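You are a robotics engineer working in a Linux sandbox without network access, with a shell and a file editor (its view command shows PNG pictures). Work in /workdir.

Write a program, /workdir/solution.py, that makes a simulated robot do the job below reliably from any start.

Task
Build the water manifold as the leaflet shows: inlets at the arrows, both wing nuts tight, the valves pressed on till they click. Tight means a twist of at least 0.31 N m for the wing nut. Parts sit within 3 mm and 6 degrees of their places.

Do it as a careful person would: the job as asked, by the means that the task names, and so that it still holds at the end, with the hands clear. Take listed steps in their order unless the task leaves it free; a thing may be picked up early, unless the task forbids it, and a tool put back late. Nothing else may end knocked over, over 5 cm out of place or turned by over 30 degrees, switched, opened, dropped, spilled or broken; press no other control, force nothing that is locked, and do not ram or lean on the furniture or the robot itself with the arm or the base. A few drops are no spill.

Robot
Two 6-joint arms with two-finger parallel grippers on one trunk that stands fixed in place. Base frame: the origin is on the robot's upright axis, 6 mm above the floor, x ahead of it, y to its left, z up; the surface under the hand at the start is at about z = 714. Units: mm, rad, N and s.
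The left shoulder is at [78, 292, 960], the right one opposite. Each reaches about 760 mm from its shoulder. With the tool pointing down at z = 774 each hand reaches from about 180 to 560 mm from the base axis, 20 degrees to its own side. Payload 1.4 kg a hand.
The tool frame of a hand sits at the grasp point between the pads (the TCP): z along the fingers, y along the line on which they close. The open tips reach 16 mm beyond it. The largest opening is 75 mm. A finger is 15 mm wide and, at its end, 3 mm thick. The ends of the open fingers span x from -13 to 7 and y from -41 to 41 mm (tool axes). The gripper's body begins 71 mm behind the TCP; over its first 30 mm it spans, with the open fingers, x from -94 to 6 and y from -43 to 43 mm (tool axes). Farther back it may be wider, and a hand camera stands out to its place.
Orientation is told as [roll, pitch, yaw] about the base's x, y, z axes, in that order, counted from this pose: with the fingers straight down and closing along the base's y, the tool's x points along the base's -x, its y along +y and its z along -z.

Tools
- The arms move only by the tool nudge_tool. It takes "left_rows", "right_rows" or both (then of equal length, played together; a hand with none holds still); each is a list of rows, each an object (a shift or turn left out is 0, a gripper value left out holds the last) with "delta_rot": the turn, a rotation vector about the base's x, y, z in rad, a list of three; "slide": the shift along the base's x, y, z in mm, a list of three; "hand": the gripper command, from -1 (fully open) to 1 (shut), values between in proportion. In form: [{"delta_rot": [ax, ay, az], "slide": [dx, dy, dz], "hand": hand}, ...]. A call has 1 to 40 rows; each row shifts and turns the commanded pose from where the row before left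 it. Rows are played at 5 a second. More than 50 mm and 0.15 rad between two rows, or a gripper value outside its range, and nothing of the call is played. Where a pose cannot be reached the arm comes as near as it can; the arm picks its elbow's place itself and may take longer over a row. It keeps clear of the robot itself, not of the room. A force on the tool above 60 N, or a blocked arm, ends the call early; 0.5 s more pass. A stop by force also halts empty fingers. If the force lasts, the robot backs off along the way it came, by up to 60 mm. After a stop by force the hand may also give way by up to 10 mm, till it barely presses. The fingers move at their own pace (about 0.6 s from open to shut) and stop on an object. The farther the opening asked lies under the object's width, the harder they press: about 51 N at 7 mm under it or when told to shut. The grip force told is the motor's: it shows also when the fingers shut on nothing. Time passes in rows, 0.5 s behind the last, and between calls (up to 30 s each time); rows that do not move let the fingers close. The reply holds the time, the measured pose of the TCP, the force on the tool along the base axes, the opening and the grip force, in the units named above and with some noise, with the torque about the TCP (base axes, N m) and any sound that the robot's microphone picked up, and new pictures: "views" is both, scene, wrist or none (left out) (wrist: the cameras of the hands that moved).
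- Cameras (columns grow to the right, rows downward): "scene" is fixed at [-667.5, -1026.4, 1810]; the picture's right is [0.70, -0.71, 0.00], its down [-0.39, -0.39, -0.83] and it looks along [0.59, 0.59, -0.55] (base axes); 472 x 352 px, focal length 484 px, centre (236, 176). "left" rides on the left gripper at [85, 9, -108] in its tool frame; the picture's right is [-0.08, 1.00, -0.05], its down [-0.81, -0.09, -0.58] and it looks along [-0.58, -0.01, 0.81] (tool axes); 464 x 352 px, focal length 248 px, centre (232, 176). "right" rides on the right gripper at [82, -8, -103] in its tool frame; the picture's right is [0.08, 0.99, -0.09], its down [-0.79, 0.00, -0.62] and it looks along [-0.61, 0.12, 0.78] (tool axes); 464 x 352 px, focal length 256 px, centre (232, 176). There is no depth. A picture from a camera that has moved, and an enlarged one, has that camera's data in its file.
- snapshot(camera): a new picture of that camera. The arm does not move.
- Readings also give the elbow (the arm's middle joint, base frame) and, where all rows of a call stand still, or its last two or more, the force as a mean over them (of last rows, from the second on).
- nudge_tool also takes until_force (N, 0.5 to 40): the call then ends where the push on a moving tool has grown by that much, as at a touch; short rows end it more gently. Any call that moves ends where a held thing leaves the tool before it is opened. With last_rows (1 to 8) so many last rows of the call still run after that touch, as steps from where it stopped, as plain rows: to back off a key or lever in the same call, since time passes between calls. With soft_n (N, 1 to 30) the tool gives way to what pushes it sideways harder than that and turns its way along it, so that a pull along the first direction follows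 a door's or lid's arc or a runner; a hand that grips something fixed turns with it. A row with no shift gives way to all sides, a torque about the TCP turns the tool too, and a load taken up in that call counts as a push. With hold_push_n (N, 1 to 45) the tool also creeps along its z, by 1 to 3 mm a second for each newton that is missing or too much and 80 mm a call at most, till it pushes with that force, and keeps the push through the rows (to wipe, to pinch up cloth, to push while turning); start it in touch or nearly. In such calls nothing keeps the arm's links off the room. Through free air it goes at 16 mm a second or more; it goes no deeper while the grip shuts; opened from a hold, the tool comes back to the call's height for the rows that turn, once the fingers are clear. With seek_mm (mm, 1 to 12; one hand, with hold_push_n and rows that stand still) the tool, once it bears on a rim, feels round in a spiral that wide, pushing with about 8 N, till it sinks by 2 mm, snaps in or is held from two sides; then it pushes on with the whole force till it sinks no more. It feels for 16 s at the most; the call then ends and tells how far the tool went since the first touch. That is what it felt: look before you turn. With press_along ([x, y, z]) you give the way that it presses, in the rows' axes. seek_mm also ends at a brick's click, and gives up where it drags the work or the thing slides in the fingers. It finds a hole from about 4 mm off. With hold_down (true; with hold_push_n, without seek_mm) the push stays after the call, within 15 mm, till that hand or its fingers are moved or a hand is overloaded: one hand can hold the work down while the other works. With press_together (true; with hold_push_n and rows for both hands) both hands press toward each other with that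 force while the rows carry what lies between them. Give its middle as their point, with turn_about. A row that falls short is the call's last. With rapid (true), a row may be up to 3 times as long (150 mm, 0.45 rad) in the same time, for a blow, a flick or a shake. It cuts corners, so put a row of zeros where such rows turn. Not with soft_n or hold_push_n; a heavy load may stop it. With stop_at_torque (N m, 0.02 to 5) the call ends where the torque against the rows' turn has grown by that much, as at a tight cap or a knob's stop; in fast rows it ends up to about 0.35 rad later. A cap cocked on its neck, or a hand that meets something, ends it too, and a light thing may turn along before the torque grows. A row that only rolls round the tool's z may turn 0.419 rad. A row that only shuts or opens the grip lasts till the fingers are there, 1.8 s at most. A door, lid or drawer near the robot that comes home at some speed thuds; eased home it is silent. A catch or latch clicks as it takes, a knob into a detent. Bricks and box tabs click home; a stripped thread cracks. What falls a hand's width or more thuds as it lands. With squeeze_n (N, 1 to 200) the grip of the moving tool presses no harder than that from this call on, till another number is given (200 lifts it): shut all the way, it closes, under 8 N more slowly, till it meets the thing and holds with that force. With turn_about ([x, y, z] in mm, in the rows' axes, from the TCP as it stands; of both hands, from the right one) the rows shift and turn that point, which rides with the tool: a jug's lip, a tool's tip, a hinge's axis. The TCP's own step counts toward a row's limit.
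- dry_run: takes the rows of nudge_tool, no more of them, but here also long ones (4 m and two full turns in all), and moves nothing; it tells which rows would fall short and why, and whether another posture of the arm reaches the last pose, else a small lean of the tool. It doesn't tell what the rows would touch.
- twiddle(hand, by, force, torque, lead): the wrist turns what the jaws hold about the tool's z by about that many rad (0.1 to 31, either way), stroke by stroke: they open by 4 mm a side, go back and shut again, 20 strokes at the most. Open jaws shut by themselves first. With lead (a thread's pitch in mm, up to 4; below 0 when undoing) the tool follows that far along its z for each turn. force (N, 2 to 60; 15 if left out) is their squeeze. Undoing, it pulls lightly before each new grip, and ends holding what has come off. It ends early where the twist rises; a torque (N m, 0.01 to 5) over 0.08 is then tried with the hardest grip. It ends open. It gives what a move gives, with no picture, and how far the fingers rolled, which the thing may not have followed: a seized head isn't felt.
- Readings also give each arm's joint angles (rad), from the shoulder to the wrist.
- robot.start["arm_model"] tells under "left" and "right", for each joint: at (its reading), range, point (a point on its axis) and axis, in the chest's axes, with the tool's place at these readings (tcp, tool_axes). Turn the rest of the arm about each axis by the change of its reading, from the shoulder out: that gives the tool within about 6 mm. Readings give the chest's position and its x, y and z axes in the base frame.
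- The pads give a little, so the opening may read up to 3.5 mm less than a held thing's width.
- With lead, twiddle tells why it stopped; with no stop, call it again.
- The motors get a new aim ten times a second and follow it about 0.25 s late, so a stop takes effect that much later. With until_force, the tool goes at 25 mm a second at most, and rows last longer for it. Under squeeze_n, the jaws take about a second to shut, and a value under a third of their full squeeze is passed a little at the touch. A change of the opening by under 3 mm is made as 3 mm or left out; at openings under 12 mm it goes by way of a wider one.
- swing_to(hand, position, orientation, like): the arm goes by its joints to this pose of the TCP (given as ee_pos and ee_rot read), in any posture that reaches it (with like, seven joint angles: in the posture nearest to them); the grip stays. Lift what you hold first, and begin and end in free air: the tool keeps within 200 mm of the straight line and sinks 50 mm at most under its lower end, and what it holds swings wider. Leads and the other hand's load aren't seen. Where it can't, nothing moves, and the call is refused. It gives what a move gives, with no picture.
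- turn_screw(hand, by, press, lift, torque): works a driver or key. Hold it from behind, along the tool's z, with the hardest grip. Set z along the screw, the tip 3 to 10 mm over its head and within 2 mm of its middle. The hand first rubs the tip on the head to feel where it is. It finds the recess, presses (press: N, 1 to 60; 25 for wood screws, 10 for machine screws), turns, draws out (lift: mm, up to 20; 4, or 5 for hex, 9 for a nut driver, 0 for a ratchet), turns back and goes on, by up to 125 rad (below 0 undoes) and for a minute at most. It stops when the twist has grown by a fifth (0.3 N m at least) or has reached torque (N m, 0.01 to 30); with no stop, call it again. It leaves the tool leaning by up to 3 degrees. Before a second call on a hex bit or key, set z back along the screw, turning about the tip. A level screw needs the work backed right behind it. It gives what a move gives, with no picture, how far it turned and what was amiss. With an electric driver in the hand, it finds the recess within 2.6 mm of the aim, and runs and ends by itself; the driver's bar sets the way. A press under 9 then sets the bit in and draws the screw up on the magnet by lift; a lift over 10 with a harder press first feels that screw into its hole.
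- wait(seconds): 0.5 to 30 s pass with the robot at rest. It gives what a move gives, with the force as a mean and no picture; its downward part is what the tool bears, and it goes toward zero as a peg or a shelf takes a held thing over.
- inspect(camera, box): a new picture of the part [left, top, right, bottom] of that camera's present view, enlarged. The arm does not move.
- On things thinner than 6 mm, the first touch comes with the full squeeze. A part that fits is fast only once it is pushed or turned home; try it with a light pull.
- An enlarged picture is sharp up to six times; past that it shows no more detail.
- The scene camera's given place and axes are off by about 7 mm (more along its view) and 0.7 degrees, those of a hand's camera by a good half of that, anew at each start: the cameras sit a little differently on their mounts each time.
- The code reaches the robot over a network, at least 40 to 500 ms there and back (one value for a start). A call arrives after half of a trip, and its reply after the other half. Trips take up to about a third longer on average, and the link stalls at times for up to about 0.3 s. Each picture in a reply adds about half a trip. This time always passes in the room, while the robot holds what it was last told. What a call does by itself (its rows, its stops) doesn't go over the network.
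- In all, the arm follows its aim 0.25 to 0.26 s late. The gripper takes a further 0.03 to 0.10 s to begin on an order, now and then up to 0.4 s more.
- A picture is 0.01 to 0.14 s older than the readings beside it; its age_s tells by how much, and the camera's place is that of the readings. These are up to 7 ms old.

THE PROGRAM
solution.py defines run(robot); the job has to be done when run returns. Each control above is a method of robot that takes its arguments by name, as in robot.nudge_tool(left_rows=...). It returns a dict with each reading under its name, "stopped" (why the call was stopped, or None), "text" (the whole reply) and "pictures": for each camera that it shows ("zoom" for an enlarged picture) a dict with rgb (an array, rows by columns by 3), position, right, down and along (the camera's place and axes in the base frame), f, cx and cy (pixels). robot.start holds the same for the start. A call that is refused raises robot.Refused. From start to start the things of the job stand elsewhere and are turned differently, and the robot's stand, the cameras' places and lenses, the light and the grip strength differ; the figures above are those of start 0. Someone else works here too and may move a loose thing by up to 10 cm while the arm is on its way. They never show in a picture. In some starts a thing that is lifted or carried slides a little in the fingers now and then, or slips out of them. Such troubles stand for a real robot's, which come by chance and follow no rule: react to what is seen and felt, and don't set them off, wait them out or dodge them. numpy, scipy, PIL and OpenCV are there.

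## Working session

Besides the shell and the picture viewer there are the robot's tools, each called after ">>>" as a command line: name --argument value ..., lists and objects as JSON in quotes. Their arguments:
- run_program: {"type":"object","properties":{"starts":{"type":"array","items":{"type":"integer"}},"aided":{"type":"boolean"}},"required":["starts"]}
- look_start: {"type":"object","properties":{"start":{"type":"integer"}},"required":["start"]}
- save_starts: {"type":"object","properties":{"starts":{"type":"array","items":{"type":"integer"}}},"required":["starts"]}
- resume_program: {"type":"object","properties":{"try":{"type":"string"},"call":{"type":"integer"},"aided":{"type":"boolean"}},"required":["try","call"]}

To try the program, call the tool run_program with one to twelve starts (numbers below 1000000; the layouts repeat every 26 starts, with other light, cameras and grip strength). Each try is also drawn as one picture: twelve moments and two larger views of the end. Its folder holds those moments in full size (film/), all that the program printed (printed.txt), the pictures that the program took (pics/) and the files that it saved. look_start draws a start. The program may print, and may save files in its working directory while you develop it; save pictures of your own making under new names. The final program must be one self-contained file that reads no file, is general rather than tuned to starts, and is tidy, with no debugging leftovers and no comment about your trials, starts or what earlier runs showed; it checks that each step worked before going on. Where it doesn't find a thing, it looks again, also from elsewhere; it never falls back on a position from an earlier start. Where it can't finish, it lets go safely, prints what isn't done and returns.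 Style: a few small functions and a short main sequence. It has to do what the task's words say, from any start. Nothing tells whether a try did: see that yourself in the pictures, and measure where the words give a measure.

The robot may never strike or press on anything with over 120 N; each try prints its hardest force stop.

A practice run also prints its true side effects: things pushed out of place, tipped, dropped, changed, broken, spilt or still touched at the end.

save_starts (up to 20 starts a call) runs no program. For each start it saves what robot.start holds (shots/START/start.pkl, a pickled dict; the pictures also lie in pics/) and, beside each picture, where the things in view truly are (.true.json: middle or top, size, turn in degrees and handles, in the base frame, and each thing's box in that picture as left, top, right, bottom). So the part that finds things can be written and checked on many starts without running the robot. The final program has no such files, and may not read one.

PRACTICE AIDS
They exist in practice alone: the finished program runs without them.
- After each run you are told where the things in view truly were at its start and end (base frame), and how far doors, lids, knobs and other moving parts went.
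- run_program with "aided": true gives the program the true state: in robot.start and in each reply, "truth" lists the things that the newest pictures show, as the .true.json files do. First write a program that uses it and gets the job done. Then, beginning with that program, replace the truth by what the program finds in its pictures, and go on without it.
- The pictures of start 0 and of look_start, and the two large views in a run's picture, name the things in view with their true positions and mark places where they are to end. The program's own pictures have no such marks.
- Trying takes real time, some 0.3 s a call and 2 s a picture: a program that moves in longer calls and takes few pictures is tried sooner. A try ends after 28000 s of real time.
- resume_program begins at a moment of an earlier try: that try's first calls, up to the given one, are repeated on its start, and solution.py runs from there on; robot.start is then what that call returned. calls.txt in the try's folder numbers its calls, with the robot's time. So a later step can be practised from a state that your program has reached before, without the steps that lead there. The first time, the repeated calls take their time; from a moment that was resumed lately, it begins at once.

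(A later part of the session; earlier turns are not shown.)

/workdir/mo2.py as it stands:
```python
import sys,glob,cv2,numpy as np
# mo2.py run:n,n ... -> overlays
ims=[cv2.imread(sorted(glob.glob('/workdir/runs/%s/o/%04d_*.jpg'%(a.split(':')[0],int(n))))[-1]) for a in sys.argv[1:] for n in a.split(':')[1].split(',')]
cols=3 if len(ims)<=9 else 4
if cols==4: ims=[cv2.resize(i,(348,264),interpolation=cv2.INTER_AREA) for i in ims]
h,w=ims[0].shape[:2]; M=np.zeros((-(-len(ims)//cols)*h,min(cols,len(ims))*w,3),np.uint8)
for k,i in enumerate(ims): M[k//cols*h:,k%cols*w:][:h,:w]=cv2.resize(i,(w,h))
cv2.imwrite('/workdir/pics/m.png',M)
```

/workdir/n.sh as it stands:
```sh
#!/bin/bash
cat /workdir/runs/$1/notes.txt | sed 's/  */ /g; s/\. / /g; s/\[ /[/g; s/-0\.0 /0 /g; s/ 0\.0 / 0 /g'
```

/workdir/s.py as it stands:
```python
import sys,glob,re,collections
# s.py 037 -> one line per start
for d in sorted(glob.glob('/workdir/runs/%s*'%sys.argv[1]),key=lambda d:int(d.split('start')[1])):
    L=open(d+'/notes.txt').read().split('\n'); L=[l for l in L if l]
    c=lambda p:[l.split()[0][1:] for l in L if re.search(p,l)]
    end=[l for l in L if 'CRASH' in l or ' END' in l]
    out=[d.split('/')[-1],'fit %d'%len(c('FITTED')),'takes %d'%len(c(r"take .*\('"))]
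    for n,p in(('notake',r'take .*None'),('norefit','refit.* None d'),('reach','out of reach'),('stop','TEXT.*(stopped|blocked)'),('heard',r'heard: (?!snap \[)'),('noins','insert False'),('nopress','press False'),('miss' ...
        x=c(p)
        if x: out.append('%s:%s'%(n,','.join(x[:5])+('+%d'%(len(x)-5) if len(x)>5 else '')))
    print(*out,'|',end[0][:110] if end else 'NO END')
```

>>> run_program --starts '[111,112,113,114,116,117,118,120,124,125,127,128]'

```text
start 111: the program ran to its end; ended at 3301 s after 1636 calls; force stops 0; side effects: none; picture: runs/046_start111/film.png
truly, at the start (base frame, mm): red manifold bar middle [528.0, 140.0, 756.0], turned -175.0 degrees; blue manifold bar middle [564.0, -269.0, 756.0], turned -175.0 degrees; clamp strap middle [565.0, 219.0, 742.0], turned 129.0 degrees; clamp strap middle [618.0, -311.0, 745.0], turned 96.0 degrees; wing nut middle [426.0, 263.0, 739.0], turned -111.0 degrees; wing nut middle [486.0, -331.0, 739.0], turned -171.0 degrees; red valve middle [482.0, 334.0, 727.0], turned 162.0 degrees; red valve middle [554.0, 363.0, 727.0], turned -85.0 degrees; blue valve middle [585.0, -402.0, 759.0], turned -70.0 degrees; blue valve middle [682.0, -440.0, 727.0], turned -91.0 degrees; manifold backboard middle [546.0, -65.0, 767.0], turned -85.0 degrees; manifold job board middle [546.0, -65.0, 730.0], turned -85.0 degrees; work light middle [333.0, -757.0, 886.0], turned -39.0 degrees
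truly, at the end (base frame, mm): red manifold bar middle [585.0, -53.0, 779.0], turned -85.0 degrees; blue manifold bar middle [501.0, -60.0, 779.0], turned -85.0 degrees; clamp strap middle [535.0, 30.0, 786.0], turned 95.0 degrees; clamp strap middle [552.0, -159.0, 786.0], turned 95.0 degrees; wing nut middle [536.0, 30.0, 800.0], turned 87.0 degrees; wing nut middle [553.0, -159.0, 800.0], turned -27.0 degrees; red valve middle [577.0, -16.0, 816.0], turned -86.0 degrees; red valve middle [585.0, -106.0, 816.0], turned -85.0 degrees; blue valve middle [501.0, -114.0, 816.0], turned -85.0 degrees; blue valve middle [493.0, -24.0, 816.0], turned -85.0 degrees

start 112: the program ran to its end; ended at 2417 s after 1119 calls; force stops 0; side effects: none; picture: runs/046_start112/film.png
truly, at the start (base frame, mm): red manifold bar middle [442.0, -229.0, 754.0], turned 179.0 degrees; blue manifold bar middle [447.0, 181.0, 754.0], turned 179.0 degrees; clamp strap middle [473.0, 244.0, 743.0], turned 101.0 degrees; clamp strap middle [457.0, -289.0, 742.0], turned 97.0 degrees; wing nut middle [376.0, 307.0, 738.0], turned -27.0 degrees; wing nut middle [357.0, -318.0, 738.0], turned 14.0 degrees; red valve middle [488.0, 371.0, 725.0], turned -36.0 degrees; red valve middle [597.0, 363.0, 725.0], turned 21.0 degrees; blue valve middle [468.0, -362.0, 757.0], turned -96.0 degrees; blue valve middle [630.0, -340.0, 725.0], turned 159.0 degrees; manifold backboard middle [445.0, -24.0, 765.0], turned -91.0 degrees; manifold job board middle [445.0, -24.0, 728.0], turned -91.0 degrees; manifold leaflet middle [692.0, -57.0, 848.0], turned -91.0 degrees
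truly, at the end (base frame, mm): red manifold bar middle [488.0, -15.0, 777.0], turned -91.0 degrees; blue manifold bar middle [403.0, -15.0, 777.0], turned -91.0 degrees; clamp strap middle [447.0, 72.0, 784.0], turned 89.0 degrees; clamp strap middle [443.0, -118.0, 784.0], turned 89.0 degrees; wing nut middle [447.0, 72.0, 799.0], turned 35.0 degrees; wing nut middle [444.0, -118.0, 799.0], turned 95.0 degrees; red valve middle [483.0, 22.0, 814.0], turned -91.0 degrees; red valve middle [482.0, -68.0, 814.0], turned -91.0 degrees; blue valve middle [397.0, -68.0, 814.0], turned -89.0 degrees; blue valve middle [399.0, 22.0, 814.0], turned -90.0 degrees; work light battery middle [68.0, -792.0, 1030.0], turned -45.0 degrees; work light middle [164.0, -692.0, 884.0], turned -45.0 degrees

start 113: the program ran to its end; ended at 1203 s after 682 calls; force stops 0; side effects: none; picture: runs/046_start113/film.png
truly, at the start (base frame, mm): red manifold bar middle [526.0, -217.0, 750.0], turned -178.0 degrees; blue manifold bar middle [512.0, 193.0, 750.0], turned -178.0 degrees; clamp strap middle [533.0, 255.0, 739.0], turned 102.0 degrees; clamp strap middle [573.0, -273.0, 739.0], turned -88.0 degrees; wing nut middle [424.0, 332.0, 734.0], turned -91.0 degrees; wing nut middle [496.0, -351.0, 736.0], turned -147.0 degrees; red valve middle [534.0, 388.0, 721.0], turned -51.0 degrees; red valve middle [595.0, 372.0, 721.0], turned -117.0 degrees; blue valve middle [560.0, -333.0, 753.0], turned -88.0 degrees; blue valve middle [671.0, -328.0, 731.0], turned 41.0 degrees; work light middle [270.0, -693.0, 880.0], turned -42.0 degrees
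truly, at the end (base frame, mm): red manifold bar middle [477.0, -8.0, 773.0], turned -88.0 degrees; blue manifold bar middle [512.0, 192.0, 750.0], turned -178.0 degrees; clamp strap middle [533.0, 255.0, 739.0], turned 102.0 degrees; clamp strap middle [573.0, -273.0, 739.0], turned -88.0 degrees; wing nut middle [424.0, 335.0, 733.0], turned -90.0 degrees; wing nut middle [496.0, -351.0, 736.0], turned -147.0 degrees; red valve middle [534.0, 388.0, 721.0], turned -51.0 degrees; red valve middle [595.0, 372.0, 721.0], turned -117.0 degrees; blue valve middle [560.0, -333.0, 753.0], turned -88.0 degrees; blue valve middle [673.0, -328.0, 731.0], turned 48.0 degrees; work light middle [270.0, -693.0, 880.0], turned -42.0 degrees

start 114: the program ran to its end; ended at 2126 s after 1081 calls; force stops 0; side effects: none; picture: runs/046_start114/film.png
truly, at the start (base frame, mm): red manifold bar middle [516.0, 119.0, 753.0], turned 177.0 degrees; blue manifold bar middle [495.0, -290.0, 753.0], turned 177.0 degrees; clamp strap middle [561.0, 164.0, 743.0], turned 95.0 degrees; clamp strap middle [516.0, -347.0, 743.0], turned 89.0 degrees; wing nut middle [460.0, 258.0, 737.0], turned 101.0 degrees; wing nut middle [418.0, -329.0, 737.0], turned 164.0 degrees; red valve middle [553.0, 214.0, 742.0], turned 62.0 degrees; red valve middle [598.0, 302.0, 725.0], turned 152.0 degrees; blue valve middle [515.0, -424.0, 757.0], turned -104.0 degrees; blue valve middle [588.0, -396.0, 757.0], turned -83.0 degrees; manifold backboard middle [506.0, -86.0, 765.0], turned -93.0 degrees; manifold job board middle [506.0, -86.0, 727.0], turned -93.0 degrees; work light middle [199.0, -742.0, 884.0], turned -47.0 degrees; work light battery middle [99.0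, -839.0, 1030.0], turned -47.0 degrees
truly, at the end (base frame, mm): red manifold bar middle [547.0, -80.0, 776.0], turned -93.0 degrees; blue manifold bar middle [463.0, -75.0, 776.0], turned -93.0 degrees; clamp strap middle [509.0, 11.0, 784.0], turned 87.0 degrees; clamp strap middle [501.0, -180.0, 784.0], turned 87.0 degrees; wing nut middle [510.0, 10.0, 798.0], turned 29.0 degrees; wing nut middle [500.0, -180.0, 798.0], turned -23.0 degrees; red valve middle [539.0, -132.0, 814.0], turned -92.0 degrees; red valve middle [544.0, -42.0, 814.0], turned -94.0 degrees; blue valve middle [456.0, -128.0, 814.0], turned -90.0 degrees; blue valve middle [460.0, -38.0, 814.0], turned -94.0 degrees

start 116: the program ran to its end; ended at 2507 s after 1137 calls; force stops 0; side effects: none; picture: runs/046_start116/film.png
truly, at the start (base frame, mm): red manifold bar middle [416.0, 204.0, 763.0], turned -177.0 degrees; blue manifold bar middle [436.0, -206.0, 763.0], turned -177.0 degrees; clamp strap middle [458.0, 263.0, 753.0], turned 93.0 degrees; clamp strap middle [487.0, -276.0, 750.0], turned 106.0 degrees; wing nut middle [364.0, 292.0, 747.0], turned 96.0 degrees; wing nut middle [331.0, -293.0, 747.0], turned 22.0 degrees; red valve middle [436.0, 360.0, 749.0], turned 65.0 degrees; red valve middle [557.0, 312.0, 735.0], turned 8.0 degrees; blue valve middle [462.0, -342.0, 767.0], turned -106.0 degrees; blue valve middle [581.0, -305.0, 747.0], turned -1.0 degrees; manifold backboard middle [426.0, -1.0, 774.0], turned -87.0 degrees; manifold job board middle [426.0, -1.0, 737.0], turned -87.0 degrees; work light middle [186.0, -685.0, 893.0], turned -41.0 degrees
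truly, at the end (base frame, mm): red manifold bar middle [467.0, 9.0, 786.0], turned -87.0 degrees; blue manifold bar middle [383.0, 6.0, 786.0], turned -87.0 degrees; clamp strap middle [422.0, 95.0, 793.0], turned 93.0 degrees; clamp strap middle [429.0, -95.0, 793.0], turned 92.0 degrees; wing nut middle [421.0, 94.0, 808.0], turned 148.0 degrees; wing nut middle [430.0, -95.0, 808.0], turned -83.0 degrees; red valve middle [460.0, 45.0, 824.0], turned -87.0 degrees; red valve middle [465.0, -45.0, 824.0], turned -87.0 degrees; blue valve middle [381.0, -47.0, 824.0], turned -87.0 degrees; blue valve middle [376.0, 43.0, 824.0], turned -88.0 degrees; work light battery middle [96.0, -791.0, 1040.0], turned -41.0 degrees; work light middle [186.0, -685.0, 893.0], turned -41.0 degrees

start 117: the program ran to its end; ended at 783 s after 249 calls; force stops 0; side effects: none; picture: runs/046_start117/film.png
truly, at the start (base frame, mm): red manifold bar middle [392.0, 212.0, 755.0], turned -177.0 degrees; blue manifold bar middle [416.0, -197.0, 755.0], turned -177.0 degrees; clamp strap middle [425.0, 282.0, 745.0], turned 95.0 degrees; clamp strap middle [442.0, -250.0, 743.0], turned 110.0 degrees; wing nut middle [315.0, 387.0, 724.0], turned 155.0 degrees; wing nut middle [315.0, -261.0, 739.0], turned -150.0 degrees; red valve middle [437.0, 419.0, 727.0], turned -178.0 degrees; red valve middle [526.0, 381.0, 732.0], turned 48.0 degrees; blue valve middle [458.0, -297.0, 759.0], turned -81.0 degrees; blue valve middle [561.0, -300.0, 738.0], turned 31.0 degrees; manifold backboard middle [404.0, 8.0, 766.0], turned -87.0 degrees; manifold job board middle [404.0, 8.0, 729.0], turned -87.0 degrees; work light middle [170.0, -679.0, 885.0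], turned -41.0 degrees
truly, at the end (base frame, mm): red manifold bar middle [356.0, -1.0, 781.0], turned -86.0 degrees; blue manifold bar middle [416.0, -197.0, 755.0], turned -177.0 degrees; clamp strap middle [425.0, 282.0, 745.0], turned 95.0 degrees; clamp strap middle [442.0, -250.0, 743.0], turned 110.0 degrees; wing nut middle [315.0, 387.0, 724.0], turned 155.0 degrees; wing nut middle [317.0, -260.0, 739.0], turned -151.0 degrees; red valve middle [437.0, 419.0, 727.0], turned -178.0 degrees; red valve middle [526.0, 381.0, 732.0], turned 48.0 degrees; blue valve middle [458.0, -297.0, 759.0], turned -81.0 degrees; blue valve middle [561.0, -300.0, 738.0], turned 35.0 degrees; work light battery middle [82.0, -786.0, 1032.0], turned -41.0 degrees; work light middle [170.0, -679.0, 885.0], turned -41.0 degrees

start 118: the program ran to its end; ended at 2119 s after 1119 calls; force stops 0; side effects: none; picture: runs/046_start118/film.png
truly, at the start (base frame, mm): red manifold bar middle [399.0, -241.0, 750.0], turned 176.0 degrees; blue manifold bar middle [426.0, 169.0, 750.0], turned 176.0 degrees; clamp strap middle [480.0, 235.0, 740.0], turned 88.0 degrees; clamp strap middle [434.0, -322.0, 736.0], turned 95.0 degrees; wing nut middle [347.0, 345.0, 719.0], turned -164.0 degrees; wing nut middle [328.0, -282.0, 734.0], turned 59.0 degrees; red valve middle [463.0, 377.0, 722.0], turned -125.0 degrees; red valve middle [556.0, 302.0, 738.0], turned -40.0 degrees; blue valve middle [412.0, -381.0, 754.0], turned -88.0 degrees; blue valve middle [496.0, -347.0, 739.0], turned 62.0 degrees; manifold backboard middle [413.0, -36.0, 762.0], turned -94.0 degrees; manifold job board middle [413.0, -36.0, 724.0], turned -94.0 degrees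; work light middle [96.0, -688.0, 881.0], turned -48.0 degrees; manifold leaflet middle [674.0, -105.0, 844.0], turned -93.0 degrees; work light battery middle [-5.0, -783.0, 1027.0], turned -48.0 degrees
truly, at the end (base frame, mm): red manifold bar middle [456.0, -31.0, 773.0], turned -94.0 degrees; blue manifold bar middle [372.0, -26.0, 773.0], turned -94.0 degrees; clamp strap middle [419.0, 59.0, 780.0], turned 86.0 degrees; clamp strap middle [406.0, -131.0, 780.0], turned 86.0 degrees; wing nut middle [419.0, 59.0, 795.0], turned -141.0 degrees; wing nut middle [407.0, -131.0, 795.0], turned -107.0 degrees; red valve middle [453.0, 6.0, 811.0], turned -93.0 degrees; red valve middle [447.0, -84.0, 811.0], turned -91.0 degrees; blue valve middle [363.0, -79.0, 811.0], turned -93.0 degrees; blue valve middle [369.0, 11.0, 811.0], turned -95.0 degrees; work light battery middle [-5.0, -783.0, 1027.0], turned -48.0 degrees
truly, parts that move: work light switch turns from -25 (shut) to 25 (open) degrees: 25 at the start, 25 to 25 on the way, 25 at the end

start 120: the program ran to its end; ended at 1973 s after 1004 calls; force stops 0; side effects: none; picture: runs/046_start120/film.png
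truly, at the start (base frame, mm): red manifold bar middle [458.0, 232.0, 754.0], turned 175.0 degrees; blue manifold bar middle [420.0, -176.0, 754.0], turned 175.0 degrees; clamp strap middle [514.0, 274.0, 744.0], turned 93.0 degrees; clamp strap middle [460.0, -237.0, 744.0], turned 85.0 degrees; wing nut middle [350.0, 330.0, 738.0], turned 141.0 degrees; wing nut middle [311.0, -253.0, 738.0], turned 53.0 degrees; red valve middle [479.0, 368.0, 741.0], turned 116.0 degrees; red valve middle [554.0, 353.0, 742.0], turned -41.0 degrees; blue valve middle [410.0, -273.0, 741.0], turned 32.0 degrees; blue valve middle [487.0, -290.0, 758.0], turned -105.0 degrees; manifold backboard middle [439.0, 28.0, 765.0], turned -95.0 degrees; manifold job board middle [439.0, 28.0, 728.0], turned -95.0 degrees
truly, at the end (base frame, mm): red manifold bar middle [482.0, 31.0, 777.0], turned -96.0 degrees; blue manifold bar middle [399.0, 40.0, 777.0], turned -95.0 degrees; clamp strap middle [448.0, 123.0, 784.0], turned 84.0 degrees; clamp strap middle [430.0, -66.0, 784.0], turned 84.0 degrees; wing nut middle [449.0, 123.0, 799.0], turned 61.0 degrees; wing nut middle [431.0, -66.0, 799.0], turned 76.0 degrees; red valve middle [472.0, -21.0, 815.0], turned -96.0 degrees; red valve middle [481.0, 69.0, 815.0], turned -97.0 degrees; blue valve middle [397.0, 77.0, 815.0], turned -97.0 degrees; blue valve middle [389.0, -12.0, 815.0], turned -96.0 degrees; work light middle [105.0, -615.0, 884.0], turned -49.0 degrees

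start 124: the program ran to its end; ended at 2145 s after 1077 calls; force stops 0; side effects: none; picture: runs/046_start124/film.png
truly, at the start (base frame, mm): red manifold bar middle [405.0, 96.0, 755.0], turned 177.0 degrees; blue manifold bar middle [386.0, -313.0, 755.0], turned 177.0 degrees; clamp strap middle [454.0, 141.0, 744.0], turned -86.0 degrees; clamp strap middle [425.0, -396.0, 741.0], turned -80.0 degrees; wing nut middle [304.0, 214.0, 738.0], turned -32.0 degrees; wing nut middle [276.0, -345.0, 738.0], turned 178.0 degrees; red valve middle [435.0, 234.0, 741.0], turned -91.0 degrees; red valve middle [496.0, 223.0, 742.0], turned 4.0 degrees; blue valve middle [389.0, -448.0, 758.0], turned -90.0 degrees; blue valve middle [538.0, -452.0, 726.0], turned -19.0 degrees; manifold backboard middle [395.0, -108.0, 766.0], turned -93.0 degrees; manifold job board middle [395.0, -108.0, 729.0], turned -93.0 degrees; manifold leaflet middle [653.0, -119.0, 849.0], turned -91.0 degrees
truly, at the end (base frame, mm): red manifold bar middle [439.0, -102.0, 778.0], turned -93.0 degrees; blue manifold bar middle [355.0, -97.0, 778.0], turned -93.0 degrees; clamp strap middle [401.0, -13.0, 785.0], turned -93.0 degrees; clamp strap middle [392.0, -203.0, 785.0], turned -93.0 degrees; wing nut middle [401.0, -13.0, 799.0], turned -7.0 degrees; wing nut middle [392.0, -203.0, 799.0], turned 96.0 degrees; red valve middle [431.0, -155.0, 815.0], turned -93.0 degrees; red valve middle [436.0, -65.0, 815.0], turned -94.0 degrees; blue valve middle [347.0, -150.0, 815.0], turned -93.0 degrees; blue valve middle [351.0, -60.0, 815.0], turned -92.0 degrees; manifold backboard middle [396.0, -108.0, 766.0], turned -93.0 degrees

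start 125: the program ran to its end; ended at 2129 s after 1151 calls; force stops 0; side effects: none; picture: runs/046_start125/film.png
truly, at the start (base frame, mm): red manifold bar middle [469.0, -320.0, 756.0], turned 1.0 degrees; blue manifold bar middle [460.0, 90.0, 756.0], turned 1.0 degrees; clamp strap middle [509.0, 140.0, 746.0], turned -97.0 degrees; clamp strap middle [515.0, -376.0, 746.0], turned -89.0 degrees; wing nut middle [383.0, 276.0, 725.0], turned 180.0 degrees; wing nut middle [398.0, -411.0, 740.0], turned -151.0 degrees; red valve middle [490.0, 272.0, 728.0], turned 81.0 degrees; red valve middle [561.0, 271.0, 730.0], turned 118.0 degrees; blue valve middle [496.0, -407.0, 760.0], turned -100.0 degrees; blue valve middle [588.0, -477.0, 741.0], turned -61.0 degrees; work light middle [207.0, -792.0, 887.0], turned -43.0 degrees
truly, at the end (base frame, mm): red manifold bar middle [507.0, -106.0, 779.0], turned -89.0 degrees; blue manifold bar middle [423.0, -109.0, 779.0], turned -89.0 degrees; clamp strap middle [463.0, -20.0, 787.0], turned -89.0 degrees; clamp strap middle [468.0, -210.0, 787.0], turned -89.0 degrees; wing nut middle [463.0, -20.0, 801.0], turned -60.0 degrees; wing nut middle [467.0, -210.0, 801.0], turned 96.0 degrees; red valve middle [503.0, -159.0, 817.0], turned -89.0 degrees; red valve middle [501.0, -69.0, 817.0], turned -86.0 degrees; blue valve middle [419.0, -162.0, 817.0], turned -89.0 degrees; blue valve middle [417.0, -72.0, 817.0], turned -89.0 degrees

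start 127: the program ran to its end; ended at 2155 s after 1125 calls; force stops 0; side effects: none; picture: runs/046_start127/film.png
truly, at the start (base frame, mm): red manifold bar middle [417.0, 100.0, 768.0], turned 177.0 degrees; blue manifold bar middle [442.0, -311.0, 768.0], turned 179.0 degrees; clamp strap middle [497.0, 155.0, 758.0], turned -91.0 degrees; clamp strap middle [481.0, -360.0, 758.0], turned 87.0 degrees; wing nut middle [434.0, 276.0, 737.0], turned -61.0 degrees; wing nut middle [378.0, -365.0, 752.0], turned 77.0 degrees; red valve middle [481.0, 240.0, 772.0], turned -87.0 degrees; red valve middle [513.0, 285.0, 740.0], turned -1.0 degrees; blue valve middle [473.0, -412.0, 772.0], turned -74.0 degrees; blue valve middle [539.0, -431.0, 772.0], turned -78.0 degrees; work light middle [159.0, -771.0, 899.0], turned -45.0 degrees; manifold backboard middle [446.0, -106.0, 780.0], turned -91.0 degrees; manifold job board middle [446.0, -106.0, 742.0], turned -91.0 degrees
truly, at the end (base frame, mm): red manifold bar middle [490.0, -99.0, 791.0], turned -91.0 degrees; blue manifold bar middle [406.0, -97.0, 791.0], turned -91.0 degrees; clamp strap middle [449.0, -12.0, 799.0], turned -91.0 degrees; clamp strap middle [445.0, -202.0, 799.0], turned 88.0 degrees; wing nut middle [450.0, -12.0, 813.0], turned -62.0 degrees; wing nut middle [445.0, -202.0, 813.0], turned 68.0 degrees; red valve middle [486.0, -62.0, 829.0], turned -91.0 degrees; red valve middle [484.0, -152.0, 829.0], turned -92.0 degrees; blue valve middle [400.0, -150.0, 829.0], turned -91.0 degrees; blue valve middle [402.0, -60.0, 829.0], turned -92.0 degrees

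start 128: the program ran to its end; ended at 2239 s after 1184 calls; force stops 0; side effects: none; picture: runs/046_start128/film.png
truly, at the start (base frame, mm): red manifold bar middle [449.0, 260.0, 758.0], turned 179.0 degrees; blue manifold bar middle [441.0, -150.0, 758.0], turned 179.0 degrees; clamp strap middle [495.0, 316.0, 747.0], turned -91.0 degrees; clamp strap middle [485.0, -208.0, 747.0], turned 100.0 degrees; wing nut middle [366.0, 385.0, 742.0], turned -122.0 degrees; wing nut middle [387.0, -240.0, 742.0], turned 21.0 degrees; red valve middle [465.0, 438.0, 735.0], turned 86.0 degrees; red valve middle [578.0, 459.0, 729.0], turned 168.0 degrees; blue valve middle [489.0, -252.0, 744.0], turned -172.0 degrees; blue valve middle [535.0, -289.0, 746.0], turned 83.0 degrees; work light middle [158.0, -611.0, 888.0], turned -45.0 degrees; manifold backboard middle [445.0, 55.0, 769.0], turned -91.0 degrees; manifold job board middle [445.0, 55.0, 732.0], turned -91.0 degrees; work light battery middle [62.0, -711.0, 1034.0], turned -45.0 degrees
truly, at the end (base frame, mm): red manifold bar middle [487.0, 63.0, 781.0], turned -91.0 degrees; blue manifold bar middle [403.0, 64.0, 781.0], turned -91.0 degrees; clamp strap middle [447.0, 151.0, 788.0], turned -91.0 degrees; clamp strap middle [443.0, -40.0, 788.0], turned 89.0 degrees; wing nut middle [447.0, 151.0, 802.0], turned -140.0 degrees; wing nut middle [443.0, -39.0, 802.0], turned 99.0 degrees; red valve middle [483.0, 100.0, 818.0], turned -92.0 degrees; red valve middle [481.0, 10.0, 818.0], turned -91.0 degrees; blue valve middle [396.0, 11.0, 818.0], turned -92.0 degrees; blue valve middle [398.0, 101.0, 818.0], turned -92.0 degrees; work light battery middle [62.0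, -711.0, 1034.0], turned -45.0 degrees; work light middle [158.0, -611.0, 888.0], turned -45.0 degrees
```

```bash
cd /workdir && python3 s.py 046 2>&1 | tail -14 | cut -c1-260; cat v.sh
```

```text
046_start111 fit 10 takes 19 notake:422 norefit:108,811 stop:376,1048 miss:644,723 slip:376,1048 | #1636 t3301 END
046_start112 fit 10 takes 20 stop:537 slip:537 | #1119 t2417 END
046_start113 fit 0 takes 16 | #681 t1196 CRASH Stopped: a red bar could not be fitted. Not fitted: red bar, blue bar, strap, strap, wing nut
046_start114 fit 10 takes 17 notake:820,898,937 stop:253,525 slip:253,525 | #1081 t2126 END
046_start116 fit 10 takes 19 notake:262,938 reach:917 stop:844 slip:844 | #1137 t2507 END
046_start117 fit 0 takes 2 notake:110,121,132,142,153+9 norefit:105,117,128,139,149+9 stop:93 slip:93 | #248 t776 CRASH Stopped: a red bar could not be fitted. Not fitted: red bar, blue bar, strap, strap, wing nut,
046_start118 fit 10 takes 19 notake:1050 norefit:251 | #1119 t2119 END
046_start120 fit 10 takes 16 stop:964 miss:746 slip:964 | #1004 t1973 END
046_start124 fit 10 takes 16 notake:141 norefit:139 | #1077 t2145 END
046_start125 fit 10 takes 18 | #1151 t2129 END
046_start127 fit 10 takes 16 norefit:233 miss:304,319,334 | #1125 t2155 END
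046_start128 fit 10 takes 18 reach:1102 noins:165 | #1184 t2239 END
#!/bin/bash
# v.sh RUN a b [pattern-to-drop]
./n.sh $1/ 2>/dev/null | awk -v a=$2 -v b=$3 '{n=substr($1,2)+0} n>=a&&n<=b' | grep -v " sight [lr]${4:+\|$4}" | sed 's/ t[0-9]* / /; s/wing nut/nut/' | cut -c1-${W:-140}
```

```bash
cd /workdir && W=150 ./v.sh 046_start117 60 260 "sight\|search" 2>&1 | tail -70
```

```text
#62 take red bar ('right', '[-6.0 0 16.5 -179.9 45.2 -179.9]', 30.0, 29.9, '[-15.0 199.6 45.2 -177.1 43.9 -178.0]')
#64 refit red bar [-11.9 198.3 24.3 -2.6 1.8 -0.1] d [-1.6 -0.3 -0.2 -0.2 0.4 -0.4] 0.51
#64 dest [-42.0 0 22.8 0 0.0 90.0] 0 3.2
#67 refit red bar [-40.6 -3.2 68.2 0.6 1.1 89.1] d [-0.2 -0.2 0.4 0 0.8 0.1] 0.64
#67 dest [-42.0 0 22.8 0 0.0 90.0] 0 3.2
#70 refit red bar [-40.4 -1.3 61.2 -0.2 0.3 89.9] d [0.0 0 0 0 -0.1 -0.0] 0.69
#75 lower [-0.1 -0.4 0.5 0 0.1 -0.1] [-1.5 -2 -1.6]
#75 insert True [-0.1 -0.4 0.5 0 0.1 -0.1]
#81 refit red bar [-42.1 -1.2 23.9 0.1 -0.3 90.3] d [0.0 -0.7 0.7 0.3 0.1 0.4] 0.75
#81 plan red bar [-42.1 -1.2 23.9 0.1 -0.3 90.3] 0.40
#86 refit red bar [-43.2 -1.4 23.9 0.5 0.2 90.2] d [-1.1 -0.2 0 -0.5 0.4 -0.1] 0.80
#90 take red bar ('left', '[2.9 0 21.3 179.9 0.1 0.1]', 30.0, 29.9, '[-44.6 4.5 79.9 -178.7 -0.9 90.3]')
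#92 refit red bar [-43.8 1.6 58.2 1.1 -0.6 90.2] d [0.3 -0.8 -0.2 -0.5 -0.1 0.1] 0.89
#92 dest [42.0 0 22.8 0 0.0 90.0] -1 0.0
#93 TEXT stopped in row 8 (left hand): the held thing left the tool []
#100 plan red bar [-26.0 -12.6 56.4 -94.7 2.4 90.7] 11.69
#105 refit red bar None d None 0.19
#110 take red bar None
#114 plan red bar [-25.0 -12.4 55.4 -96.9 1.8 91.0] 11.62
#117 refit red bar None d None 0.20
#121 take red bar None
#125 plan red bar [-25.3 -12.6 55.7 -96.6 2.1 90.9] 11.74
#128 refit red bar None d None 0.12
#132 take red bar None
#136 plan red bar [-25.3 -12.5 55.6 -96.1 2.0 91.0] 11.76
#139 refit red bar None d None 0.14
#142 take red bar None
#146 plan red bar [-25.1 -12.4 55.3 -96.4 1.9 91.1] 11.65
#149 refit red bar None d None 0.21
#153 take red bar None
#157 plan red bar [-25.4 -12.6 55.9 -96.5 2.1 90.9] 11.68
#160 refit red bar None d None 0.27
#165 take red bar None
#169 plan red bar [-25.4 -12.5 55.8 -97.9 1.9 91.0] 11.69
#172 refit red bar None d None 0.17
#175 take red bar None
#179 plan red bar [-25.3 -12.6 55.8 -96.2 2.0 90.9] 11.62
#182 refit red bar None d None 0.22
#186 take red bar None
#190 plan red bar [-25.3 -12.5 55.6 -96.4 1.9 91.0] 11.69
#193 refit red bar None d None 0.12
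#196 take red bar None
#200 plan red bar [-25.4 -12.5 55.9 -96.6 2.0 91.0] 11.62
#203 refit red bar None d None 0.25
#206 take red bar None
#210 plan red bar [-25.3 -12.5 55.9 -96.5 2.0 90.9] 11.65
#213 refit red bar None d None 0.26
#215 take red bar None
#219 plan red bar [-25.1 -12.4 55.6 -96.5 2.0 91.0] 11.67
#222 refit red bar None d None 0.27
#225 take red bar None
#229 plan red bar [-25.4 -12.6 55.8 -96.0 2.2 90.9] 11.64
#232 refit red bar None d None 0.23
#236 take red bar None
#240 plan red bar [-25.2 -12.5 55.6 -96.3 2.0 90.9] 11.67
#243 refit red bar None d None 0.25
#247 take red bar None
#248 CRASH Stopped: a red bar could not be fitted Not fitted: red bar, blue bar, strap, strap, nut, wing nut, red valve, red valve, blue valve, blue v
#249 END
```

```bash
cd /workdir && W=150 ./v.sh 046_start117 92 122 2>&1 | tail -30; python3 mo2.py 046_start117:100,105,107,114,117,119 2>&1 | tail -3
```

```text
#92 refit red bar [-43.8 1.6 58.2 1.1 -0.6 90.2] d [0.3 -0.8 -0.2 -0.5 -0.1 0.1] 0.89
#92 dest [42.0 0 22.8 0 0.0 90.0] -1 0.0
#93 TEXT stopped in row 8 (left hand): the held thing left the tool []
#100 search red bar [-26.0 -12.6 56.4 -94.7 2.4 90.7] 0.64 vis 0.99
#100 plan red bar [-26.0 -12.6 56.4 -94.7 2.4 90.7] 11.69
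#105 refit red bar None d None 0.19
#107 search red bar [-35.3 -9.9 15.9 -91.7 -8.0 91.3] 0.42 vis 0.35
#108 search red bar [283.2 214.3 11.8 -89.3 1.0 38.7] 0.63 vis 0.02
#109 search red bar [220.9 184.4 -4.5 -90.0 0 -66.7] 0.00 vis 0.00
#110 search red bar [319.6 250.8 -7.7 -90.0 0 35.2] 0.00 vis 0.00
#110 take red bar None
#114 search red bar [-25.0 -12.4 55.4 -96.9 1.8 91.0] 0.66 vis 0.99
#114 plan red bar [-25.0 -12.4 55.4 -96.9 1.8 91.0] 11.62
#117 refit red bar None d None 0.20
#119 search red bar [-62.1 6.3 29.3 79.0 -3.5 88.2] 0.44 vis 0.85
#120 search red bar [-63.1 165.4 13.3 93.3 4.7 100.3] 0.57 vis 0.14
#121 search red bar [227.5 196.0 -10.6 -90.0 0 -98.0] 0.00 vis 0.00
#121 take red bar None
```

View /workdir/pics/m.png

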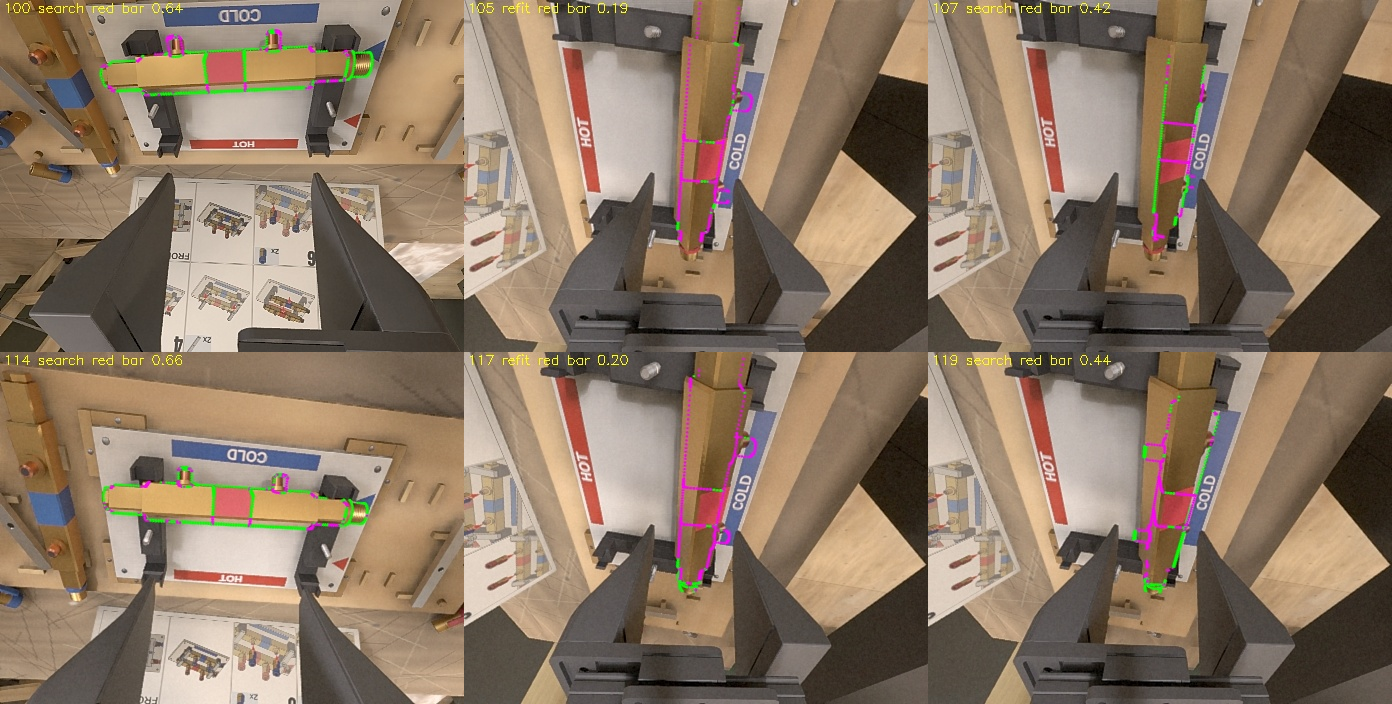

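```bash
cd /workdir && W=150 ./v.sh 046_start113 50 260 "sight\|search" 2>&1 | head -70
```

```text
#60 found [('red bar', '[-8.1 -205.6 0.2 -0.3 0.1 -0.2]'), ('blue bar', '[-7.5 203.8 1.1 -2.4 -0.4 0.1]'), ('strap', '[44.9 -261.8 8.5 5.3 -0.5 -0.1]'
#60 plan red bar [-8.1 -205.6 0.2 -0.3 0.1 -0.2] 9.04
#65 refit red bar [-9.3 -206.6 0.5 -0.1 -0.3 -0.0] d [-1.2 -1.0 0.3 0.2 -0.4 0.1] 0.77
#69 take red bar ('right', '[-3.9 0 20.5 179.8 5.0 180.0]', 30.0, 29.7, '[-14.7 -206.6 62.9 -179.9 4.7 180.0]')
#71 refit red bar [-9.4 -206.3 42.0 -0.4 -0.1 0.1] d [1.1 0.1 -0.2 -0.1 -0.5 0.2] 0.87
#71 dest [-159.9 -35.0 -14.9 0 0.0 90.0] 32 9.8
#74 refit red bar [-157.8 -35.1 35.8 0.2 0.8 89.8] d [-0.2 -2.0 1.2 -1.1 0.8 -0.2] 0.85
#74 dest [-42.0 0 22.8 0 0.0 90.0] 0 8.4
#77 refit red bar [-38.5 3.2 82.4 -1.8 -1.2 90.1] d [0.4 0.6 -0.3 0.4 -0.6 -0.0] 0.88
#77 dest [-42.0 0 22.8 0 0.0 90.0] 0 8.4
#80 refit red bar [-38.5 2.7 74.5 -1.5 -0.6 89.8] d [0.4 0.1 -0.1 -0.1 -0.3 -0.2] 0.90
#88 descend failed [0.6 0.8 5.3 0.3 -0.2 -0.2]
#93 wiggle [-41.6 5.5 44.6 -0.6 -1.4 90.4]
#95 wiggle [-42.3 0.8 40.1 0.2 -0.8 89.9]
#96 lower [0.8 0 14.7 0.2 -0.2 -0.2] [-2.7 -3 -1.3]
#99 refit red bar [-41.6 -0.6 57.5 0.2 0.2 89.9] d [0.1 -0.3 0.3 0 0.1 -0.1] 0.86
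#107 descend failed [1.7 1.6 6.4 0.3 -0.5 -0.1]
#111 wiggle [-42.9 0.6 36.4 -0.1 -0.4 90.1]
#113 wiggle [-43.9 0.4 27.7 0 -0.4 89.7]
#114 lower [0.6 0.9 8.4 0.3 -0.4 -0.3] [-5.7 -4.7 -2 ]
#117 refit red bar [-40.3 0 62.5 -0.2 -0.1 90.0] d [0.2 0.1 0 0.1 -0.2 -0.1] 0.88
#125 wiggle [-41.4 5.3 47.7 -0.2 -1.3 90.2]
#127 wiggle [-41.9 0.7 42.8 0.2 -0.3 89.8]
#129 lower [-1.8 -1.0 13.8 -0.1 0.3 -0.2] [-4 -3.5 -1 ]
#132 refit red bar [-43.6 -0.9 59.6 0.5 0.4 90.1] d [-0.3 -0.1 0.1 0 0.3 0.2] 0.88
#140 descend failed [0.1 2.0 2.8 0.2 -0.3 0.2]
#144 wiggle [-43.0 1.2 37.8 -0.1 -0.2 90.1]
#148 wiggle [-43.6 -0.1 23.6 -0.1 0 89.9]
#149 lower [1.6 1.0 2.6 0.2 -0.4 -0.1] [-5.3 -4.4 -1.1]
#149 insert True [0.4 1.0 2.6 0.2 -0.4 -0.1]
#155 refit red bar [-41.9 0.8 23.6 0.2 -0.4 89.9] d [-0.3 -0.2 -1.8 0.2 0.6 -0.1] 0.80
#155 plan red bar [-41.9 0.8 23.6 0.2 -0.4 89.9] 5.64
#160 refit red bar [-43.2 2.6 24.9 1.4 -0.3 90.3] d [-1.3 1.8 1.3 0 1.2 0.5] 0.74
#169 take red bar ('left', '[20.5 0 18.3 -179.9 35.0 0.1]', 30.0, 29.7, '[-41.9 22.2 86.3 -178.5 34.9 91.1]')
#171 refit red bar [-41.1 1.6 65.4 -0.5 0.2 90.2] d [1.0 -1.7 -1.4 -0.6 -1.7 -0.1] 0.73
#171 dest [-42.0 0 22.8 0 0.0 90.0] 0 8.4
#174 refit red bar [-39.1 -3.2 73.4 -0.8 0.8 89.9] d [0 0 0.1 0 0 -0.0] 0.72
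#182 descend failed [3.9 -2.8 9.5 -0.7 -1.1 -0.1]
#187 wiggle [-43.6 5.3 27.8 0.1 -1.3 90.3]
#188 lower [-0.3 1.5 1.4 0.3 0 0.1] [-2.9 1.9 0.9]
#188 insert True [-0.3 1.5 1.4 0.3 0 0.1]
#194 refit red bar [-43.0 4.0 25.9 1.9 -1.0 90.1] d [-0.7 2.4 1.7 0.6 1.9 0.1] 0.76
#194 plan red bar [-43.0 4.0 25.9 1.9 -1.0 90.1] 5.62
#197 refit red bar [-44.3 6.9 25.3 2.9 -1.3 90.2] d [-1.3 2.9 -0.6 0.4 0.9 0.1] 0.70
#203 take red bar ('left', '[20.4 0 19.0 179.8 35.2 -0.0]', 30.0, 29.7, '[-42.1 26.8 87.5 -176.5 33.5 92.0]')
#205 refit red bar [-42.2 0.9 65.3 0.8 -0.1 89.7] d [1.0 -6.9 -1.9 -1.6 -2.2 -0.3] 0.72
#205 dest [-42.0 0 22.8 0 0.0 90.0] 0 8.4
#208 refit red bar [-37.9 -2.0 69.7 -0.8 0.7 90.0] d [0.1 0.2 0 0.1 -0.1 0.1] 0.74
#216 descend failed [2.0 -1.4 6.6 -0.3 -0.6 -0.3]
#220 wiggle [-42.6 4.1 33.0 -0.1 -1.0 90.2]
#222 lower [1.1 0.5 1.0 0 -0.3 0.1] [-0.6 1.3 1 ]
#222 insert True [1.1 0.5 1.0 0 -0.3 0.1]
#228 refit red bar [-42.9 2.4 25.1 1.5 -0.8 90.2] d [-1.9 1.8 1.3 0.8 1.7 0.1] 0.70
#228 plan red bar [-42.9 2.4 25.1 1.5 -0.8 90.2] 5.62
#231 refit red bar [-43.7 5.1 24.3 2.2 -1.1 90.3] d [-0.9 2.8 -0.7 0.3 0.8 0.1] 0.72
#240 take red bar ('left', '[20.9 0 17.1 179.9 34.9 -0.3]', 30.0, 29.7, '[-42.0 25.4 86.9 -177.6 34.0 91.8]')
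#242 refit red bar [-42.1 0.6 68.0 0 0.2 90.4] d [0.8 -4.6 -1.0 -1.1 -2.2 -0.3] 0.75
#242 dest [-42.0 0 22.8 0 0.0 90.0] 0 8.4
#245 refit red bar [-38.7 -2.2 71.0 -0.7 0.6 90.1] d [0.2 -0.2 0 -0.1 0 0.1] 0.74
#253 descend failed [2.9 -1.4 6.2 -0.5 -0.8 0.0]
#257 wiggle [-44.0 4.2 30.4 0.5 -1.3 90.1]
#259 lower [-0.3 0.7 1.3 0.1 0 -0.0] [-4.1 3.4 1.2]
#259 insert True [-0.3 0.7 1.3 0.1 0 -0.0]
```

```bash
cd /workdir && cat dev/rec.py | head -30; python3 dev/rec.py 046_start113 160-190 2>&1 | tail -32 | cut -c1-220; cat dev/t15.py; cat dev/off.py; cat dev/an37.py | head -40
```

```text
import pickle,sys,glob,numpy as np
from scipy.spatial.transform import Rotation
np.set_printoptions(precision=2,suppress=True,linewidth=200)
R=pickle.load(open(glob.glob('/workdir/runs/%s'%sys.argv[1])[0]+'/d/rec.pkl','rb')); a,b=map(int,sys.argv[2].split('-'))
for r in R:
    if a<=r['n']<=b and (len(sys.argv)<4 or sys.argv[3] in str(r['o'])):
        T=r['tool']; print(r['n'],r['side'][0],' '.join('%.1f'%x for x in np.r_[T[:3,3],Rotation.from_matrix(T[:3,:3]@np.diag([-1,1,-1])).as_euler('xyz',degrees=True)]),'j7 %.2f'%r['q'][5],'F',' '.join('%.0f'%x for x in r['F']),'Mz %.2f'%r['M'][2],'' if r['ok'] else 'STOP',*r['o'].values())
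161 l -44.0 22.5 65.6 -1.8 -34.6 -88.9 j7 0.95 F -2 2 2 Mz 0.00 
162 l -44.4 24.7 42.5 -2.5 -34.3 -88.2 j7 0.94 F -0 0 2 Mz -0.03 
163 l -44.3 24.4 49.6 -2.2 -34.5 -88.3 j7 0.95 F 2 -0 -2 Mz 0.02 
164 l -45.0 24.8 43.7 -2.1 -34.5 -88.4 j7 0.95 F 0 0 1 Mz 0.04 
166 l -45.2 25.0 47.6 -2.5 -34.2 -88.5 j7 0.95 F -1 1 -2 Mz 0.05 
167 l -42.3 23.2 44.1 -2.0 -34.6 -88.5 j7 0.95 F 0 0 3 Mz -0.05 
168 l -42.1 23.0 43.3 -1.8 -34.7 -88.6 j7 0.94 F 0 1 3 Mz 0.02  200
169 l -41.9 22.2 86.3 -1.5 -34.9 -88.9 j7 0.95 F -1 -0 -5 Mz 0.02 
172 l -39.3 19.1 92.3 -1.1 -35.2 -89.3 j7 0.95 F -6 4 -2 Mz 0.01 
175 l -40.1 19.6 75.4 -1.6 -34.9 -89.0 j7 0.95 F -0 -0 -1 Mz -0.02 
176 l -40.5 19.7 83.0 -2.0 -34.8 -88.8 j7 0.95 F 0 0 -4 Mz -0.01 
177 l -37.4 18.5 81.0 -0.9 -35.1 -89.4 j7 0.95 F 2 -0 -0 Mz -0.02 
179 l -41.7 21.2 81.9 -1.9 -34.5 -88.8 j7 0.95 F 6 -3 -3 Mz 0.00 
180 l -41.2 20.9 78.9 -1.4 -34.8 -89.1 j7 0.95 F -1 -0 -0 Mz 0.03 
181 l -42.3 21.5 82.7 -2.0 -34.5 -88.8 j7 0.95 F -1 -1 -4 Mz 0.00 
182 l -38.6 19.3 82.2 -0.8 -35.1 -89.4 j7 0.95 F 0 0 -0 Mz 0.01 
183 l -42.5 21.8 73.9 -2.0 -34.5 -88.7 j7 0.95 F 1 -0 -1 Mz 0.05 
184 l -42.5 21.9 66.6 -2.0 -34.5 -88.8 j7 0.95 F 0 -0 -1 Mz 0.00 
185 l -42.6 21.5 63.1 -2.1 -34.6 -88.7 j7 0.95 F -2 2 1 Mz -0.02 
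186 l -42.9 21.7 62.2 -2.1 -34.6 -88.7 j7 0.95 F -0 2 3 Mz -0.10 
187 l -44.1 27.0 48.2 -2.2 -33.1 -88.2 j7 0.95 F 3 -4 1 Mz -0.01 
188 l -42.8 23.5 44.2 -2.1 -34.1 -88.6 j7 0.95 F -3 2 1 Mz -0.04 
190 l -43.1 23.7 44.0 -2.2 -34.0 -88.5 j7 0.95 F -0 0 0 Mz -0.01 
exec(open('off.py').read()); say=lambda *a:0
job=restore(RB[0],'/workdir/runs/041_start15/d/cp_0.pkl')
p=job.parts[0]
def chain(job,p,eff=200):
    for k in range(5):
        pl=Plan(job.arms,p,job.relief(p),seats(job,p),stopovers(job,p),eff+30*k); g=pl.grasp()
        if g is None: print('  none'); return
        i=pl.destination(*g); print('  %.1f'%pl.cost(),g[0].side,g[2],'tool',show(p.T@g[1]),'->',show(pl.places[i]),'tool',show(pl.places[i]@g[1]),i-pl.seats)
        if i<pl.seats: return
        p.T=pl.rests[i]
for v in ([-27,192,23.4,-107.7,0,1.5],[-27,192,25,-90,0,1.5],[-27,220,25,90,0,10],[-160,100,0,90,0,90]):
    p.T=pose(v[:3],Rotation.from_euler('xyz',v[3:],degrees=True).as_matrix()); print(v); chain(job,p)
for st in (11,18):
    job=restore(RB[0],'/workdir/runs/041_start%d/d/cp_4.pkl'%st)
    for p in job.parts[4:6]: print(st,show(p.T)); chain(job,p)
# offline: load solution.py with a fake robot
import sys,os,types,time
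os.makedirs('/tmp/off',exist_ok=True); os.chdir('/tmp/off')
exec(compile(open('/workdir/solution.py').read(),'/workdir/solution.py','exec'))
RB[0]=types.SimpleNamespace(n=0,t=0)
import builtins; print=note=builtins.print; sys.tracebacklimit=4
exec(open('/workdir/dev/off.py').read())
import glob,re
K={p.name:p for p in kit()}
def load(f):
    d=pickle.load(open(f,'rb')); v=View(d,d['camera']); return d,v,K[d['part']],[(gripper(d['opening']),d['tool']),BOARD,*[(K[n].shape,T) for n,T in d['placed']]]
def cases(runs,what):
    for r in runs:
      for dd in sorted(glob.glob('/workdir/runs/%s*'%r)):
        for l in open(dd+'/notes.txt'):
            m=re.match(r'#(\d+) \S+ refit .*%s \[.*\] d \[(.*)\]'%what,l)
            if m: yield dd,int(m.group(1)),np.array(m.group(2).split(),float)
if __name__=='__main__':
  print([(w,int((K['wing nut'].widths==w).sum())) for w in set(K['wing nut'].widths.tolist())],len(K['red bar'].grasps))
  for dd,n,d in cases(['041'],'valve'):
    if np.linalg.norm(d[3:])>9: print(dd[-2:],n,int(np.linalg.norm(d[3:])),end='; ')
```

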